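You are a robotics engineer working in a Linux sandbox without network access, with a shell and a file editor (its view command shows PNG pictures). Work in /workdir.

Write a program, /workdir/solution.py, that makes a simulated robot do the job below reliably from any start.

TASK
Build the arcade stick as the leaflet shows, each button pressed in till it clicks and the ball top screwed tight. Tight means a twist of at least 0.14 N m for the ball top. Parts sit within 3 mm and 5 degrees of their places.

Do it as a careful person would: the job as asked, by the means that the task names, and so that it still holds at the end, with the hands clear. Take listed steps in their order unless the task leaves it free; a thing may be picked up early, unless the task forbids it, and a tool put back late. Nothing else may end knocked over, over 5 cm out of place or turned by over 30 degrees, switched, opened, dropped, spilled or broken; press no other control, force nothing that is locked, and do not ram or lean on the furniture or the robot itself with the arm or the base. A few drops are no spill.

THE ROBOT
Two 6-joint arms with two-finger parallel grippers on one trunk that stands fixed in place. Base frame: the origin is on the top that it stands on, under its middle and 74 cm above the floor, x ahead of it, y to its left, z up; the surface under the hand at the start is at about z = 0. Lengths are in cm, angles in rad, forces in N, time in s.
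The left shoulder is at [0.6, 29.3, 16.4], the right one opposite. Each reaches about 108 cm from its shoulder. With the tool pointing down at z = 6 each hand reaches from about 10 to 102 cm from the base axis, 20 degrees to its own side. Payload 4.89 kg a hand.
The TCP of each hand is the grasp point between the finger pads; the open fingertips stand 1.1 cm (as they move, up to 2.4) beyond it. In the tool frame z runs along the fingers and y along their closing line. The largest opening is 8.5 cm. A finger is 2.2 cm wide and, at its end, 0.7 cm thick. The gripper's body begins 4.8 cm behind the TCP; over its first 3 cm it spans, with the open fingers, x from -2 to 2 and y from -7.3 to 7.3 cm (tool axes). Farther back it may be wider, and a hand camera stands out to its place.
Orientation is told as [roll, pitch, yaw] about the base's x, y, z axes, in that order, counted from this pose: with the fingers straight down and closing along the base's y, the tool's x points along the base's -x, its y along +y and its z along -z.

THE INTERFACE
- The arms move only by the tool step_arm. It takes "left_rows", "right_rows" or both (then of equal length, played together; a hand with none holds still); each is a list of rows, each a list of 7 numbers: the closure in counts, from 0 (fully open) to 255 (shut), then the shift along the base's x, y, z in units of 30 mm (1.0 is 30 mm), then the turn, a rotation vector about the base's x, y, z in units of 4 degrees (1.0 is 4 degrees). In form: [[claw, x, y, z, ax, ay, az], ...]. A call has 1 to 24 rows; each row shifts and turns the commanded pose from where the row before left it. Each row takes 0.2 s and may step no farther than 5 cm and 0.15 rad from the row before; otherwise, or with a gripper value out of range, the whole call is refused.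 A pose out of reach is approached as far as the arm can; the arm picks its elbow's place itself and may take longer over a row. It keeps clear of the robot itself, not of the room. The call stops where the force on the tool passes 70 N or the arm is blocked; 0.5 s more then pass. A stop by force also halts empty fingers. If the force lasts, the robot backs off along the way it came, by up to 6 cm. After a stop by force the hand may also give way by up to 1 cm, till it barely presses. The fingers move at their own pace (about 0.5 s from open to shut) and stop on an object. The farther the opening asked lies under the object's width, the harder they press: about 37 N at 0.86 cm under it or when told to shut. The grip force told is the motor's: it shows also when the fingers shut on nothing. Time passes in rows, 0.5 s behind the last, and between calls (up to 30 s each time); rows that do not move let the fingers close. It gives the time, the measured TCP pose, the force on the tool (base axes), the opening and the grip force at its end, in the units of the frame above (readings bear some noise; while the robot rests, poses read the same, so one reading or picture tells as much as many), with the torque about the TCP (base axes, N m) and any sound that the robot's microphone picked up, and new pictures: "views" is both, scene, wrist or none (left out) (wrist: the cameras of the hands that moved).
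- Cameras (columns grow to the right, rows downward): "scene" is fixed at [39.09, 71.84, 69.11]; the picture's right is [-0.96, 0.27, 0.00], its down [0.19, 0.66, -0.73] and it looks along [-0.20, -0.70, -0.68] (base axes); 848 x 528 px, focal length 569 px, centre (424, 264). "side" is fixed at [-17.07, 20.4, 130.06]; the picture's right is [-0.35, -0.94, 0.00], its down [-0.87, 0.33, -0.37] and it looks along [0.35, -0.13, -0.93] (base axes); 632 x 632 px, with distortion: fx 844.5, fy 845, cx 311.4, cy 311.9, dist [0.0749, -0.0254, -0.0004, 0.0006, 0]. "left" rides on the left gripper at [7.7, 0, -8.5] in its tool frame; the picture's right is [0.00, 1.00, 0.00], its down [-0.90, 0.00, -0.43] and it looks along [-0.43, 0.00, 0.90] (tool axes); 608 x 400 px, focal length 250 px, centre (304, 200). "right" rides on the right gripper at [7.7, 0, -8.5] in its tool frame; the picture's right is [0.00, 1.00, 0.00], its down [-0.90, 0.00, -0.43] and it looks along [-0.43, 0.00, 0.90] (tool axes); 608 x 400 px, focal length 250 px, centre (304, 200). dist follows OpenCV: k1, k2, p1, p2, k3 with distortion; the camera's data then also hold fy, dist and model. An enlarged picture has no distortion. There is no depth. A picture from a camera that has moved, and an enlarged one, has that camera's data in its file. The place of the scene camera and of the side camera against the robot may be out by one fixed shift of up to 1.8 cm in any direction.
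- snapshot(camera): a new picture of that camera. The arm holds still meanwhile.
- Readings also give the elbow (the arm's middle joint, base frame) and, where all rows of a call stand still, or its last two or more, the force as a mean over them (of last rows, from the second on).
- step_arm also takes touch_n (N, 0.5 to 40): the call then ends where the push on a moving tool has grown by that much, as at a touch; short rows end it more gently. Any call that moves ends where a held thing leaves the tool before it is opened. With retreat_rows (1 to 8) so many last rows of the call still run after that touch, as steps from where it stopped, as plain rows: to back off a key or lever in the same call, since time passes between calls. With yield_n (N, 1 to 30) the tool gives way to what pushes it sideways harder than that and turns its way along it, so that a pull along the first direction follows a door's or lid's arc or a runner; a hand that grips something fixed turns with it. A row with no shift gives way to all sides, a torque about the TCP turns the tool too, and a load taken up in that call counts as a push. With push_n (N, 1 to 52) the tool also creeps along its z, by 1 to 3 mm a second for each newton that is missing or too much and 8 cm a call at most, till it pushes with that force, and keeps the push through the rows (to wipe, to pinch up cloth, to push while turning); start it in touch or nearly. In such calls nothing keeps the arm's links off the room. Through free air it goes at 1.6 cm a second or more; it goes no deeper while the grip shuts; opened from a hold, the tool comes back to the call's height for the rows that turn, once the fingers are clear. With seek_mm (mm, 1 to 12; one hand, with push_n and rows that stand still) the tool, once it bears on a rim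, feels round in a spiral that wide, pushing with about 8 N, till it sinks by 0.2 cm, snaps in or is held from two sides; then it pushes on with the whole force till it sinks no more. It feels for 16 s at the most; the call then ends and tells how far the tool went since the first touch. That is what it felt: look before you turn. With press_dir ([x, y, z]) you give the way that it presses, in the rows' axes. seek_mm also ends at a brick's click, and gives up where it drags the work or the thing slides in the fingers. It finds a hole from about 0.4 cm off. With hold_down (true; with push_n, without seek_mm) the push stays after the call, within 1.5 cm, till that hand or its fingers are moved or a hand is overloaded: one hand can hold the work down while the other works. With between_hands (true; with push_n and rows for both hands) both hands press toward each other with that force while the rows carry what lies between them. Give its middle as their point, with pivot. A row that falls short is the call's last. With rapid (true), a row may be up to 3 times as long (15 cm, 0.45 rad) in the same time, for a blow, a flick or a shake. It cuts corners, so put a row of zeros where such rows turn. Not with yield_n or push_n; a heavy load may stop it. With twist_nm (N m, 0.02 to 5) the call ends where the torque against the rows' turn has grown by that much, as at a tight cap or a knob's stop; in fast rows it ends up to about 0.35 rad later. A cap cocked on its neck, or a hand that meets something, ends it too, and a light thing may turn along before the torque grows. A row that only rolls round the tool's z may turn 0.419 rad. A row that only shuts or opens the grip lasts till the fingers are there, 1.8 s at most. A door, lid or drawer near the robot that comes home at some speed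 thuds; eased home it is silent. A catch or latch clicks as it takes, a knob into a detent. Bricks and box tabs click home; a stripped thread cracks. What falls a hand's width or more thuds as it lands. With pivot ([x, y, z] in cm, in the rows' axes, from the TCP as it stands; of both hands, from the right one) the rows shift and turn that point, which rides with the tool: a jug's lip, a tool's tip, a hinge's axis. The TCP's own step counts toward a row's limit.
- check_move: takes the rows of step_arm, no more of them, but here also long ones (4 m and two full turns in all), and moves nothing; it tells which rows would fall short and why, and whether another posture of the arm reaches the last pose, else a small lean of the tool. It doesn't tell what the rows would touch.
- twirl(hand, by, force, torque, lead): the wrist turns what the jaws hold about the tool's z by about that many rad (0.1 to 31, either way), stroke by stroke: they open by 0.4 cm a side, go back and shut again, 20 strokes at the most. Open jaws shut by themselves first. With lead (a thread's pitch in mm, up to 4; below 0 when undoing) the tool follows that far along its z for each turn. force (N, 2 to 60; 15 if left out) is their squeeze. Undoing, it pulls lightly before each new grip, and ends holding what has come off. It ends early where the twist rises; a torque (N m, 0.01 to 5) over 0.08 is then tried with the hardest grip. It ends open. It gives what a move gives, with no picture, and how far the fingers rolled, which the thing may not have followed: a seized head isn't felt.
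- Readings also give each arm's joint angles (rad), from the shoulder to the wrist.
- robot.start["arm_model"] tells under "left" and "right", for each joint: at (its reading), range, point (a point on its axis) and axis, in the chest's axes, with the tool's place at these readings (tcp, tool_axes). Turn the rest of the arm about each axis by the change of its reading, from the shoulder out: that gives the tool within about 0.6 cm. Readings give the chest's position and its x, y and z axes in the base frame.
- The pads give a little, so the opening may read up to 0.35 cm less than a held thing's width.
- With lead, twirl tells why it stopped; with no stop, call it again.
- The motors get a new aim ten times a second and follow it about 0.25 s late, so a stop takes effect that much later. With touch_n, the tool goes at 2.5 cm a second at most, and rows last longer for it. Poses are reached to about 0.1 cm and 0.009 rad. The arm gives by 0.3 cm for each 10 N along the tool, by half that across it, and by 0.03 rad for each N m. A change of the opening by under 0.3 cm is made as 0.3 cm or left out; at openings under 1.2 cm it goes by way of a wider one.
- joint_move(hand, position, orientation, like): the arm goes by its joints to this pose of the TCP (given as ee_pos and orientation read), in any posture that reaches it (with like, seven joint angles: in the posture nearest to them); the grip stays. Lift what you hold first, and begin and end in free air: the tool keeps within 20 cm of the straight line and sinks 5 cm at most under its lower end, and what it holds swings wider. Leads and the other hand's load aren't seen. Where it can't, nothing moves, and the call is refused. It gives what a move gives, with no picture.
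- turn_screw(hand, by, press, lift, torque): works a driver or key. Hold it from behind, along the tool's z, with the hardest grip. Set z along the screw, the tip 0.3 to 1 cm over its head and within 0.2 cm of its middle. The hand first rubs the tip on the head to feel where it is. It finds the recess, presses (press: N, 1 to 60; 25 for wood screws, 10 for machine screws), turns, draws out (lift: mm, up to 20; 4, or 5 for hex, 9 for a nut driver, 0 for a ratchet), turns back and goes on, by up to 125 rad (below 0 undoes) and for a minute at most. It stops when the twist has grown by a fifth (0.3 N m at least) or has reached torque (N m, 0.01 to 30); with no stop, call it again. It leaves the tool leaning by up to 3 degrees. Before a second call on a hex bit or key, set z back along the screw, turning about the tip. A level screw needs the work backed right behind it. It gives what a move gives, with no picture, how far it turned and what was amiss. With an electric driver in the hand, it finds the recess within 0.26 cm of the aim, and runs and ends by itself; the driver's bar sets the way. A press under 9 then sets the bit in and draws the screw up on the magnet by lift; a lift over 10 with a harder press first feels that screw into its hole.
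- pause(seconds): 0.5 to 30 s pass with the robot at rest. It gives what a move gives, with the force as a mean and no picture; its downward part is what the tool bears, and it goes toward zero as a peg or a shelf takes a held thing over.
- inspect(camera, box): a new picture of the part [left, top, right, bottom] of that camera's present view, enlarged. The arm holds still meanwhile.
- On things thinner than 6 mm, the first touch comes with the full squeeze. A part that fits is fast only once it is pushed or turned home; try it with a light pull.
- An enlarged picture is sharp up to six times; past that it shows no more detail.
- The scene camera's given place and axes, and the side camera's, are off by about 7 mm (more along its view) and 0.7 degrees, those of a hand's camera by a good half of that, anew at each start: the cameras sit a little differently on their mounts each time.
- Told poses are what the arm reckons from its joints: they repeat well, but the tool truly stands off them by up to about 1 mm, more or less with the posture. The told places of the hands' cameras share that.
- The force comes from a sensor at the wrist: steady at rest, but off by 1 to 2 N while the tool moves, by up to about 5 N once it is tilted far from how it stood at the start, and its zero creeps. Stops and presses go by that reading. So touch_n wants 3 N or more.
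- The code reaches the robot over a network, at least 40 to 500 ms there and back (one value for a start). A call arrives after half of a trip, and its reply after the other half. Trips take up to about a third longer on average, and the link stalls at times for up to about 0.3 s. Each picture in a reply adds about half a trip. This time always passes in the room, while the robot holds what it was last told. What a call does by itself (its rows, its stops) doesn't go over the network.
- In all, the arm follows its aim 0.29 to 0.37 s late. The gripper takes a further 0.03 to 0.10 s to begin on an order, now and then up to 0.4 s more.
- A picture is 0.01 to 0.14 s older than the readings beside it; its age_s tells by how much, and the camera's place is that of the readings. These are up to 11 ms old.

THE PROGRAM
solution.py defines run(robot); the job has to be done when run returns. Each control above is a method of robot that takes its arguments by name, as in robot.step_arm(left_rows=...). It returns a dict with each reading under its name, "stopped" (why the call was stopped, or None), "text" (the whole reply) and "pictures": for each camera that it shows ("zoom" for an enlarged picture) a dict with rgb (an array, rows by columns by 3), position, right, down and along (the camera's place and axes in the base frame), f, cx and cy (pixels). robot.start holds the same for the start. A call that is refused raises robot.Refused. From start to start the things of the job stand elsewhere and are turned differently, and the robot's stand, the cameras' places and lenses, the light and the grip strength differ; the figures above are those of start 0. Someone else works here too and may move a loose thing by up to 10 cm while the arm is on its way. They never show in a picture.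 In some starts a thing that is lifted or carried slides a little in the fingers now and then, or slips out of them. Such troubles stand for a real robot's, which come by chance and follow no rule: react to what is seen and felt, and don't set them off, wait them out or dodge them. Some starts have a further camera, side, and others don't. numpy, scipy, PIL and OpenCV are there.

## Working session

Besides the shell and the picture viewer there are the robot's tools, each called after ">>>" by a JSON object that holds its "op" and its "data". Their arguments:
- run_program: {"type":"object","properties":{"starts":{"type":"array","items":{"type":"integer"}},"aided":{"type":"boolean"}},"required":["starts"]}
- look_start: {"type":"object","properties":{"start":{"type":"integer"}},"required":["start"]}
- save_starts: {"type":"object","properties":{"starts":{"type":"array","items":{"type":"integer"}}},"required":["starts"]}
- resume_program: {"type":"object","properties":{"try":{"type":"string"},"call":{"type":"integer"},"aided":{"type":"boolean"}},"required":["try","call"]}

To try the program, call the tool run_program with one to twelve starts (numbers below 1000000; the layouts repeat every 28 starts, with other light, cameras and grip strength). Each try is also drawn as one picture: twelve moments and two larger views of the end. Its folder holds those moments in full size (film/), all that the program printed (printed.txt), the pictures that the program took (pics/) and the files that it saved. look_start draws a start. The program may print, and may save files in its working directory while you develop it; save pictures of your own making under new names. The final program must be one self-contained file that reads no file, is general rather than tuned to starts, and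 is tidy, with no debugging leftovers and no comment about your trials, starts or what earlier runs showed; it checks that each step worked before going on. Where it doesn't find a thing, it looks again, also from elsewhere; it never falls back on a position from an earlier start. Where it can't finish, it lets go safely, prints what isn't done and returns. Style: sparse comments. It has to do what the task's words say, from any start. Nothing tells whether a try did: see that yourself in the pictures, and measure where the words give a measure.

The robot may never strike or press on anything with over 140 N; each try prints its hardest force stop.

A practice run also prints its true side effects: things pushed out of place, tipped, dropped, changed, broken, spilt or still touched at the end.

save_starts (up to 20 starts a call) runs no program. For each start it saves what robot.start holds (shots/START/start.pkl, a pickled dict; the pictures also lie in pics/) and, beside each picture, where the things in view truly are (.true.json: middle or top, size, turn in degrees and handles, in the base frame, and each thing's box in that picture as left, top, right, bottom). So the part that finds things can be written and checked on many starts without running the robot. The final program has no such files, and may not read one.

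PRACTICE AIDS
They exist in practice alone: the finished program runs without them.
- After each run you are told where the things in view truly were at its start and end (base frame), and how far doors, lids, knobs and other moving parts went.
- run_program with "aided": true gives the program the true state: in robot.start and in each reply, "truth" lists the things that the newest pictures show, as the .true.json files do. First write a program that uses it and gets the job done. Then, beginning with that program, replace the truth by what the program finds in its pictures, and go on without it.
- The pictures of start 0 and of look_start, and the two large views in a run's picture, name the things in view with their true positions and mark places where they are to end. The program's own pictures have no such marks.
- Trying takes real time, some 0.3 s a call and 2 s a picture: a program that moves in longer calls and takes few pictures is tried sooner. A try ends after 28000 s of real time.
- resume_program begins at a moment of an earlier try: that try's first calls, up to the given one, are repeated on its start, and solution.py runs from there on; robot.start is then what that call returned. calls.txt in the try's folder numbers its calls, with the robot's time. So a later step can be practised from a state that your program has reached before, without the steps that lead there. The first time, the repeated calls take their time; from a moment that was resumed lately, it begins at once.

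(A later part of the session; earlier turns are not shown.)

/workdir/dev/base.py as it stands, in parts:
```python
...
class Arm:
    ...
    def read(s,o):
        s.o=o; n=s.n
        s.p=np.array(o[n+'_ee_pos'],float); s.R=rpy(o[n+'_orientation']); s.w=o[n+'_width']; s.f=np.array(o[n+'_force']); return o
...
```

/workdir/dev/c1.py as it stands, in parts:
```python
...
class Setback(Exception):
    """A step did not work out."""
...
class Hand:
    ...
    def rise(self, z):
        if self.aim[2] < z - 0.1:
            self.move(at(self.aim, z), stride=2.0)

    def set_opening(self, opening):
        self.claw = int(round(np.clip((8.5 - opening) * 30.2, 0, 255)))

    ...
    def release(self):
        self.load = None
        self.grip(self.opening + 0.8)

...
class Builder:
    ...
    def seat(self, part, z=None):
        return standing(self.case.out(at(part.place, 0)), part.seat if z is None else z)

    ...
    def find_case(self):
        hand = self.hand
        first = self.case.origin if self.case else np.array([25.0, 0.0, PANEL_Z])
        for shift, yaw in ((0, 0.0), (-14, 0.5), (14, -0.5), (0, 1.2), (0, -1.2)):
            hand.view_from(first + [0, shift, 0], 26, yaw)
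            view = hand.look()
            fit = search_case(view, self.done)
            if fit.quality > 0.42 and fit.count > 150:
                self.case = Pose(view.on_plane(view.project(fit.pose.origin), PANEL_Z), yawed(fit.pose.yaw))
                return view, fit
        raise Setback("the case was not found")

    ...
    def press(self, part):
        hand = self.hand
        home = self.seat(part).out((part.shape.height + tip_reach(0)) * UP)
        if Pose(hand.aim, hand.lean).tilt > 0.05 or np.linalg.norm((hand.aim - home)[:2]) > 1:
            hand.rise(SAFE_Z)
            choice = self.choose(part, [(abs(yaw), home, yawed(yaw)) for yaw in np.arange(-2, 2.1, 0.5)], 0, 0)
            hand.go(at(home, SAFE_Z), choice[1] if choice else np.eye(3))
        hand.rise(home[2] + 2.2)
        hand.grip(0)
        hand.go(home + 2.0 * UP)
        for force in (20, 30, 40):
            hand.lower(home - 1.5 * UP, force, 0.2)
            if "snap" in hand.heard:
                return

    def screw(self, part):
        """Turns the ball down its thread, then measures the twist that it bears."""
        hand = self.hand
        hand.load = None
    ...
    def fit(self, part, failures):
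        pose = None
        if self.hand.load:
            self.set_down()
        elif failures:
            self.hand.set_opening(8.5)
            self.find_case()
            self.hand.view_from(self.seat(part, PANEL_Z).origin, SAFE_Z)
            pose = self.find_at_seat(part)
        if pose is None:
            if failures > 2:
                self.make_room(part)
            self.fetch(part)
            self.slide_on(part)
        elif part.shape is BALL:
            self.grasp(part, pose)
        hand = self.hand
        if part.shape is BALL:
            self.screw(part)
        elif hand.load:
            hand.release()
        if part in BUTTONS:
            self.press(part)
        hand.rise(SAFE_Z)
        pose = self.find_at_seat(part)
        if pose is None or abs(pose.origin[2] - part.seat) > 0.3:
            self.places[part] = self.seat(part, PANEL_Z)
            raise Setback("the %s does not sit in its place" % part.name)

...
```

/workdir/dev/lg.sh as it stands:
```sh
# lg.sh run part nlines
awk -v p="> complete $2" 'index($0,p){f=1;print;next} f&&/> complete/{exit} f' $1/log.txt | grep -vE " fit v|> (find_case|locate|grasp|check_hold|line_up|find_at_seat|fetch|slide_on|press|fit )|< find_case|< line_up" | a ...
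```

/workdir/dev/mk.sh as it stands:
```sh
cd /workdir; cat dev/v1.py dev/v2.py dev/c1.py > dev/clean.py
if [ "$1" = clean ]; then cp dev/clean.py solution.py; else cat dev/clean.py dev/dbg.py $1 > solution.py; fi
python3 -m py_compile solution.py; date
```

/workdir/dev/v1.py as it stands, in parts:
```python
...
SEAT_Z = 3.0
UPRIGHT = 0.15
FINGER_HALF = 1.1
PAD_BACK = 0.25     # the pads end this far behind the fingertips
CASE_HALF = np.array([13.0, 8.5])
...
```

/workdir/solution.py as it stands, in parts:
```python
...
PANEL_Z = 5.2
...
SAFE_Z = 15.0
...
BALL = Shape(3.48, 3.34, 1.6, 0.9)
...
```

```bash
cd /workdir && W=230 sh dev/lg.sh runs/029_start75 "ball" 50; grep -n "find_case\|calibrate" runs/029_start75/log.txt | cut -c1-170 | head -20
```

```text
299 405 > complete ball top
302 408 < locate P([26.75 27.61 0.47] ax[0.0, 0.0, 1.0] yaw-0.0) 
303 408 choose [26.75 27.61 3.48] rpy [ 0. 0. -0.8] room 0.64 wrist z 28
308 417 {'touch_n': 5.0} [26.78, 27.54, 3.53] F [-0.4, 0.4, 0.6] w 4.28 g 0.1 []
309 419 < grasp None P([ 0.04 -0. 2.95] ax[-0.002, 0.0, -1.0] yaw134.2)
311 421 choose [14.09 9.84 10.55] rpy [0. 0. 0.] room 1.52 wrist z 35
313 423 < check_hold None P([0.09 0.02 2.81] ax[0.004, 0.001, -1.0] yaw134.2)
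317 429 {'touch_n': 5.0} [14.09, 9.81, 11.18] F [-0.9, 0.4, 1.2] w 3.36 g 18.3 ['touch']
317 429 > screw ball top
318 493 twirl {'hand': 'right', 'by': 31, 'force': 15, 'torque': 0.3, 'lead': 1.0} [14.0, 9.69, 10.9] F [-1.1, 0.1, 0.7] w 5.04 g 0.1 ['fingers rolled: 17.104', 'strokes: 6']
319 559 twirl {'hand': 'right', 'by': 31, 'force': 15, 'torque': 0.3, 'lead': 1.0} [13.98, 9.57, 10.64] F [-0.3, 0.5, 0.6] w 5.04 g 0.1 ['fingers rolled: 15.708', 'strokes: 6']
320 596 twirl {'hand': 'right', 'by': 31, 'force': 15, 'torque': 0.3, 'lead': 1.0} [13.94, 9.56, 10.59] F [-0.8, 0.8, 0.5] w 4.92 g 0.0 ['fingers rolled: 5.847', 'strokes: 4', 'stopped: the twist at the wrist rose to the torque as
329 607 SETBACK the ball top did not come tight
333 613 < find_at_seat P([13.96 9.61 7.7 ] ax[-0.0, -0.0, 1.0] yaw0.0) 
334 613 choose [13.96 9.61 10.71] rpy [0. 0. 0.] room 1.54 wrist z 35
339 619 {'touch_n': 5.0} [13.93, 9.54, 10.73] F [-0.2, 0.8, 1.1] w 4.44 g 0.1 []
340 621 < grasp None P([-0.03 0. 3.01] ax[0.003, -0.0, -1.0] yaw-179.9)
340 621 > screw ball top
341 647 twirl {'hand': 'right', 'by': 31, 'force': 15, 'torque': 0.3, 'lead': 1.0} [13.97, 9.54, 10.66] F [-1.0, 0.0, 0.2] w 5.12 g 0.0 ['fingers rolled: 3.613', 'strokes: 3', 'stopped: the twist at the wrist rose to the torque as
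346 653 < screw None twist 0.39
347 653 < find_at_seat P([13.98 9.55 7.66] ax[-0.0, -0.0, 1.0] yaw0.0) 
347 653 < fit None 
347 653 > clear
2:  3    5  > calibrate
3:  3    5   > find_case
8:  5    8   < find_case (v1, P([24.3   4.67  4.31] ax[0.001, 0.002, 1.0] yaw13.2) q0.96 n826) 
11:  9   14   > find_case
16: 12   18   < find_case (v4, P([21.69 12.62  4.31] ax[0.001, 0.002, 1.0] yaw15.1) q0.96 n783) 
21: 21   32  < calibrate None [-0.42 -0.05 -0.87 -0.45  0.74  0.91] P([21.42 12.47  5.2 ] ax[0.0, 0.0, 1.0] yaw14.9) 
360:329  607    > find_case
365:331  609    < find_case (v91, P([21.34 12.31  5.17] ax[-0.001, -0.001, 1.0] yaw15.5) q0.73 n774) 
```

```bash
cd /workdir && for d in runs/029_*; do echo $d $(grep -h "< screw" $d/log.txt | sed 's/.*twist//') $(grep -h "twirl" $d/log.txt | sed 's/.*g [0-9.]* \[//' | cut -c1-150); done
```

```text
runs/029_start70 0.31 'fingers rolled: 17.628', 'strokes: 7'] 'fingers rolled: 15.708', 'strokes: 6'] 'fingers rolled: 9.442', 'strokes: 6', 'stopped: the twist at the wrist rose to the torque asked for']
runs/029_start71 0.36 'fingers rolled: 17.628', 'strokes: 7'] 'fingers rolled: 15.708', 'strokes: 6'] 'fingers rolled: 11.606', 'strokes: 6', 'stopped: the twist at the wrist rose to the torque asked for']
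runs/029_start72 0.45 'fingers rolled: 17.628', 'strokes: 7'] 'fingers rolled: 15.708', 'strokes: 6'] 'fingers rolled: 9.442', 'strokes: 6', 'stopped: the twist at the wrist rose to the torque asked for']
runs/029_start73 0.46 'fingers rolled: 17.453', 'strokes: 7'] 'fingers rolled: 15.533', 'strokes: 6'] 'fingers rolled: 9.826', 'strokes: 6', 'stopped: the twist at the wrist rose to the torque asked for']
runs/029_start74 0.36 'fingers rolled: 17.279', 'strokes: 7'] 'fingers rolled: 15.708', 'strokes: 6'] 'fingers rolled: 9.826', 'strokes: 6', 'stopped: the twist at the wrist rose to the torque asked for']
runs/029_start75 0.39 'fingers rolled: 17.104', 'strokes: 6'] 'fingers rolled: 15.708', 'strokes: 6'] 'fingers rolled: 5.847', 'strokes: 4', 'stopped: the twist at the wrist rose to the torque asked for'] 'fingers rolled: 3.613', 'strokes: 3', 'stopped: the twist at the wrist rose to the torque asked for']
runs/029_start76 0.38 'fingers rolled: 17.628', 'strokes: 7'] 'fingers rolled: 15.708', 'strokes: 6'] 'fingers rolled: 9.442', 'strokes: 6', 'stopped: the twist at the wrist rose to the torque asked for']
runs/029_start77 0.41 'fingers rolled: 17.628', 'strokes: 7'] 'fingers rolled: 15.708', 'strokes: 6'] 'fingers rolled: 11.624', 'strokes: 6', 'stopped: the twist at the wrist rose to the torque asked for']
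runs/029_start82 0.43 'fingers rolled: 17.453', 'strokes: 7'] 'fingers rolled: 15.708', 'strokes: 6'] 'fingers rolled: 9.442', 'strokes: 6', 'stopped: the twist at the wrist rose to the torque asked for']
runs/029_start83 0.38 'fingers rolled: 17.453', 'strokes: 7'] 'fingers rolled: 15.708', 'strokes: 6'] 'fingers rolled: 9.442', 'strokes: 6', 'stopped: the twist at the wrist rose to the torque asked for']
runs/029_start85 0.45 'fingers rolled: 17.279', 'strokes: 7'] 'fingers rolled: 15.708', 'strokes: 6'] 'fingers rolled: 9.826', 'strokes: 6', 'stopped: the twist at the wrist rose to the torque asked for']
runs/029_start86 0.38 'fingers rolled: 17.628', 'strokes: 7'] 'fingers rolled: 15.708', 'strokes: 6'] 'fingers rolled: 9.442', 'strokes: 6', 'stopped: the twist at the wrist rose to the torque asked for']
```

```bash
cd /workdir && for d in runs/028_* runs/029_*; do echo -n "$(basename $d | sed 's/.*start//'):$(grep -c 'heard.*snap' $d/log.txt) "; done; echo; grep -h "heard" runs/028_*/log.txt runs/029_*/log.txt | sed 's/.*heard/heard/' | cut -c1-70 | sort | uniq -c | sort -rn | head; grep -h "heard.*snap" runs/028_*/log.txt runs/029_*/log.txt | sed "s/.*touch_n': \([0-9.]*\).*/\1/" | sort | uniq -c; grep -h "stopped: " runs/028_*/log.txt runs/029_*/log.txt | sed 's/.*stopped: //' | cut -c1-80 | sort | uniq -c; cat runs/029_start70/printed.txt | tail -5; cat dev/off.py | head -30
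```

```text
50:8 51:8 52:8 56:8 62:8 63:8 64:8 65:8 66:8 67:8 68:8 69:8 70:8 71:8 72:8 73:8 74:8 75:8 76:8 77:8 82:8 83:8 85:8 86:8 
    105 heard: snap', 'stopped in row 16 (right hand): touch']
     32 heard: snap', 'stopped in row 17 (right hand): touch']
     31 heard: snap', 'stopped in row 15 (right hand): touch']
     24 heard: snap', 'stopped in row 14 (right hand): touch']
    192 20
      1 the grip shut on nothing']
     26 the twist at the wrist rose to the torque asked for']
all parts are fitted and the ball top is tight
import re,glob,pickle,collections,json,sys
exec(open('/workdir/dev/v1.py').read()); exec(open('/workdir/dev/v2.py').read())
sys.path.insert(0,'/workdir/dev'); from mont import mont
np.set_printoptions(precision=2,suppress=True,linewidth=170)
PN={p.name:p for p in PARTS}
def load(d,n):
    p=pickle.load(open('%s/v%03d.pkl'%(d,n),'rb')); A=p['told'][1]
    pic=dict(rgb=cv2.imread('%s/v%03d.png'%(d,n))[...,::-1].copy(),f=p['f'],cx=p['centre'][0]+.5,cy=p['centre'][1]+.5,position=p['told'][0],right=A[:,0],down=A[:,1],along=A[:,2])
    v=View(pic,p['mount'],Pose(*p['tool']),p['opening']); v.truth=p['truth']; v.n=n; v.extra=p.get('extra')
    return v
def vec(s): return np.array(s.replace(',',' ').split(),float)
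def draw(view,edges=None,fit=None,sc=1.0,im=None,col=(0,0,255)):
    if im is None:
        im=cv2.resize(view.rgb[...,::-1],None,fx=sc,fy=sc,interpolation=cv2.INTER_CUBIC)
    if edges is not None:
        for u in view.outline(*edges,False)[1]: cv2.circle(im,tuple(np.round((u+.5)*sc-.5).astype(int).tolist()),1,col,-1)
    if fit is not None and fit.matches is not None:
        for u,w in zip(view.project(fit.pose.out(fit.matches[0])),fit.matches[3]): cv2.circle(im,tuple(np.round((u+.5)*sc-.5).astype(int).tolist()),1,(0,255,0) if w>0.4 else (255,0,255),-1)
    return im
def holds(pattern):
    for d in sorted(glob.glob(pattern)):
        L=open(d+'/log.txt').read().split('\n'); part=None
        for i,l in enumerate(L):
            if '> fit ' in l: part=PN[l.split('> fit ')[1]]
            if '< check_hold' in l:
                m=re.search(r'fit v(\d+) P\(\[(.*?)\] .* d \[(.*)\]',L[i-1])
                yield d,part,int(m.group(1)),vec(m.group(2))-vec(m.group(3))
```

```bash
cd /workdir && python3 - <<'EOF'
import ast,collections,re
src=open('dev/clean.py').read()
t=ast.parse(src)
uses=collections.Counter()
for n in ast.walk(t):
    if isinstance(n,ast.Name) and isinstance(n.ctx,ast.Load): uses[n.id]+=1
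    if isinstance(n,ast.Attribute) and isinstance(n.ctx,ast.Load): uses[n.attr]+=1
for n in ast.walk(t):
    if isinstance(n,(ast.FunctionDef,ast.ClassDef)) and not n.name.startswith('__') and uses[n.name]==0: print('unused def',n.name)
    if isinstance(n,ast.Name) and isinstance(n.ctx,ast.Store) and uses[n.id]==0 and n.id!='_': print('unused name',n.id,n.lineno)
    if isinstance(n,ast.Attribute) and isinstance(n.ctx,ast.Store) and uses[n.attr]==0: print('unused attr',n.attr,n.lineno)
    if isinstance(n,ast.FunctionDef):
        loads={m.id for m in ast.walk(n) if isinstance(m,ast.Name) and isinstance(m.ctx,ast.Load)}
        stores={m.id for m in ast.walk(n) if isinstance(m,ast.Name) and isinstance(m.ctx,ast.Store)}
        for a in [a.arg for a in n.args.args]+list(stores):
            if a not in loads and a not in('self','_'): print('unused in',n.name,a)
print(len(src.splitlines()),'lines;',sum('#' in l for l in src.splitlines()),'comments;',sum(l.strip().startswith('"""') for l in src.splitlines()),'docstring lines')
EOF
grep -n "#" dev/clean.py | cut -c1-150
```

```text
unused def run
1371 lines; 24 comments; 75 docstring lines
23:PAD_BACK = 0.25     # the pads end this far behind the fingertips
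27:PATCHES = ((-6.5, 4.8), (-3.8, -4.5), (-3.6, 1.2))     # bare patches of the panel
36:    pinch: float        # the height at which it is taken
37:    bite: float         # how far the fingertips go past that
38:    drums: tuple = ()   # (radius, bottom, top), the body first
39:    rings: tuple = ()   # (radius, height) of the edges that show
64:# The leaflet's order, and each part's place on the panel (x away from the lever, y toward the label).
82:# ---------------------------------------------------------------- geometry
287:# ---------------------------------------------------------------- pictures
649:# ---------------------------------------------------------------- the hands
674:        self.load = None    # the part between the fingers
675:        self.held = None    # its pose in the tool's frame
676:        self.span = 0.0     # its width between the fingers
732:        if any(len(leg) > 1 for leg in legs):   # the wrist would have to unwind on the way down
831:# ---------------------------------------------------------------- the job
840:        self.places = {}        # where the loose parts were last seen
841:        self.balked = []        # where and in which lean the hand met something beside the present part
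842:        self.tumbled = set()    # the parts that may have rolled over
858:    # ---- the case
932:    # ---- finding a part
1048:    # ---- taking a part
1089:            # Near the floor the pinch moves to the pads' low corner.
1164:    # ---- fitting a part
1230:            # Its hole is somewhere on the underside: it is set down turned, to bring the hole into view.
```

```bash
cd /workdir && python3 - <<'EOF'
p='dev/c1.py'
s=open(p).read()
def rep(old,new):
    global s
    assert s.count(old)==1, old
    s=s.replace(old,new)
rep('''            if "snap" in hand.heard:
                return
''','''            if "snap" in hand.heard:
                break
        hand.rise(SAFE_Z)
        if "snap" not in hand.heard:
            raise Setback("the %s did not click" % part.name)
''')
rep('''        elif failures:
            self.hand.set_opening(8.5)
''','''        elif failures:
            self.hand.rise(SAFE_Z)
            self.hand.set_opening(8.5)
''')
rep('''        hand = self.hand
        if part.shape is BALL:
            self.screw(part)
''','''        hand = self.hand
        self.places[part] = self.seat(part, PANEL_Z)
        if part.shape is BALL:
            self.screw(part)
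''')
rep('''            self.places[part] = self.seat(part, PANEL_Z)
            raise Setback("the %s does not sit''','''            raise Setback("the %s does not sit''')
open(p,'w').write(s)
EOF
sh dev/mk.sh clean; grep -n "def press" -A 100 solution.py | sed -n 1,100p
```

```text
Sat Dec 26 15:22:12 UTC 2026
1234:    def press(self, part):
1235-        hand = self.hand
1236-        home = self.seat(part).out((part.shape.height + tip_reach(0)) * UP)
1237-        if Pose(hand.aim, hand.lean).tilt > 0.05 or np.linalg.norm((hand.aim - home)[:2]) > 1:
1238-            hand.rise(SAFE_Z)
1239-            choice = self.choose(part, [(abs(yaw), home, yawed(yaw)) for yaw in np.arange(-2, 2.1, 0.5)], 0, 0)
1240-            hand.go(at(home, SAFE_Z), choice[1] if choice else np.eye(3))
1241-        hand.rise(home[2] + 2.2)
1242-        hand.grip(0)
1243-        hand.go(home + 2.0 * UP)
1244-        for force in (20, 30, 40):
1245-            hand.lower(home - 1.5 * UP, force, 0.2)
1246-            if "snap" in hand.heard:
1247-                break
1248-        hand.rise(SAFE_Z)
1249-        if "snap" not in hand.heard:
1250-            raise Setback("the %s did not click" % part.name)
1251-
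1252-    def screw(self, part):
1253-        """Turns the ball down its thread, then measures the twist that it bears."""
1254-        hand = self.hand
1255-        hand.load = None
1256-        for _ in range(4):
1257-            stopped = hand.note(self.robot.twirl(hand=hand.side, by=31, force=15, torque=0.3, lead=1.0))
1258-            hand.resync()
1259-            if stopped:
1260-                break
1261-        hand.grip(0)
1262-        for _ in range(6):
1263-            hand.move(hand.aim, yawed(-0.07) @ hand.lean)
1264-            twist = hand.twist
1265-            if twist > 0.25:
1266-                break
1267-        hand.release()
1268-        hand.rise(SAFE_Z)
1269-        if twist <= 0.25:
1270-            self.tumbled.add(part)
1271-            raise Setback("the %s did not come tight" % part.name)
1272-        self.follow_case(hand.look(self.seat(part, PANEL_Z).origin, 4.2))
1273-
1274-    def fetch(self, part):
1275-        """Takes the part, upright; one that has fallen over is first stood up on the panel."""
1276-        for _ in range(5):
1277-            pose = self.locate(part)
1278-            self.grasp(part, pose)
1279-            hand = self.hand
1280-            hand.rise(hand.aim[2] + CARRY_Z - min(pose.origin[2], pose.out(part.shape.height * UP)[2]))
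1281-            across, along, down = hand.held.axes[:, 2]
1282-            upright = down < 0 and abs(along) < 0.05 and abs(across) < (0.05 if part.shape is BALL else 0.45)
1283-            if upright or part.shape is WASHER:
1284-                return
1285-            self.set_down()
1286-        raise Setback("the %s could not be stood up" % part.name)
1287-
1288-    def make_room(self, part):
1289-        """Puts a loose part that lies right beside this one on the panel."""
1290-        middles = {other: pose.out(middle_of(other.shape))[:2] for other, pose in self.places.items()}
1291-        for other in middles if part in middles else ():
1292-            gap = np.linalg.norm(middles[other] - middles[part]) - (other.shape.width + part.shape.width) / 2
1293-            if other is not part and other.shape is not WASHER and gap < 1.2:
1294-                self.fetch(other)
1295-                return self.set_down()
1296-
1297-    def fit(self, part, failures):
1298-        pose = None
1299-        if self.hand.load:
1300-            self.set_down()
1301-        elif failures:
1302-            self.hand.rise(SAFE_Z)
1303-            self.hand.set_opening(8.5)
1304-            self.find_case()
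1305-            self.hand.view_from(self.seat(part, PANEL_Z).origin, SAFE_Z)
1306-            pose = self.find_at_seat(part)
1307-        if pose is None:
1308-            if failures > 2:
1309-                self.make_room(part)
1310-            self.fetch(part)
1311-            self.slide_on(part)
1312-        elif part.shape is BALL:
1313-            self.grasp(part, pose)
1314-        hand = self.hand
1315-        self.places[part] = self.seat(part, PANEL_Z)
1316-        if part.shape is BALL:
1317-            self.screw(part)
1318-        elif hand.load:
1319-            hand.release()
1320-        if part in BUTTONS:
1321-            self.press(part)
1322-        hand.rise(SAFE_Z)
1323-        pose = self.find_at_seat(part)
1324-        if pose is None or abs(pose.origin[2] - part.seat) > 0.3:
1325-            raise Setback("the %s does not sit in its place" % part.name)
1326-
1327-    def complete(self, part):
1328-        self.balked.clear()
1329-        for hand in self.hands:
1330-            hand.heard = ""
1331-        failures = 0
1332-        while failures < 12:
1333-            try:
```

```bash
cd /workdir && python3 - <<'EOF'
p='dev/c1.py'
s=open(p).read()
def rep(old,new):
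    global s
    assert s.count(old)==1, old
    s=s.replace(old,new)
rep('''            if "snap" in hand.heard:
                break
        hand.rise(SAFE_Z)
        if "snap" not in hand.heard:
            raise Setback("the %s did not click" % part.name)
''','''            if "snap" in hand.heard:
                return
        raise Setback("the %s did not click" % part.name)
''')
rep('''        hand.release()
        hand.rise(SAFE_Z)
        if twist <= 0.25:
            self.tumbled.add(part)
            raise Setback("the %s did not come tight" % part.name)
''','''        hand.release()
        if twist <= TIGHT:
            self.tumbled.add(part)
            raise Setback("the %s did not come tight" % part.name)
        hand.rise(SAFE_Z)
''')
rep("            if twist > 0.25:\n","            if twist > TIGHT:\n")
open(p,'w').write(s)
p='dev/v1.py'
s=open(p).read()
rep("UPRIGHT = 0.15\n","UPRIGHT = 0.15\nTIGHT = 0.25        # N m, well over the 0.14 asked for\n")
open(p,'w').write(s)
EOF
sh dev/mk.sh clean; cp solution.py dev/sol_030.py; grep -c "open(\|pickle\|imwrite" solution.py; wc -l solution.py
```

```text
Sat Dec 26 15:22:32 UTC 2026
0
1374 solution.py
```

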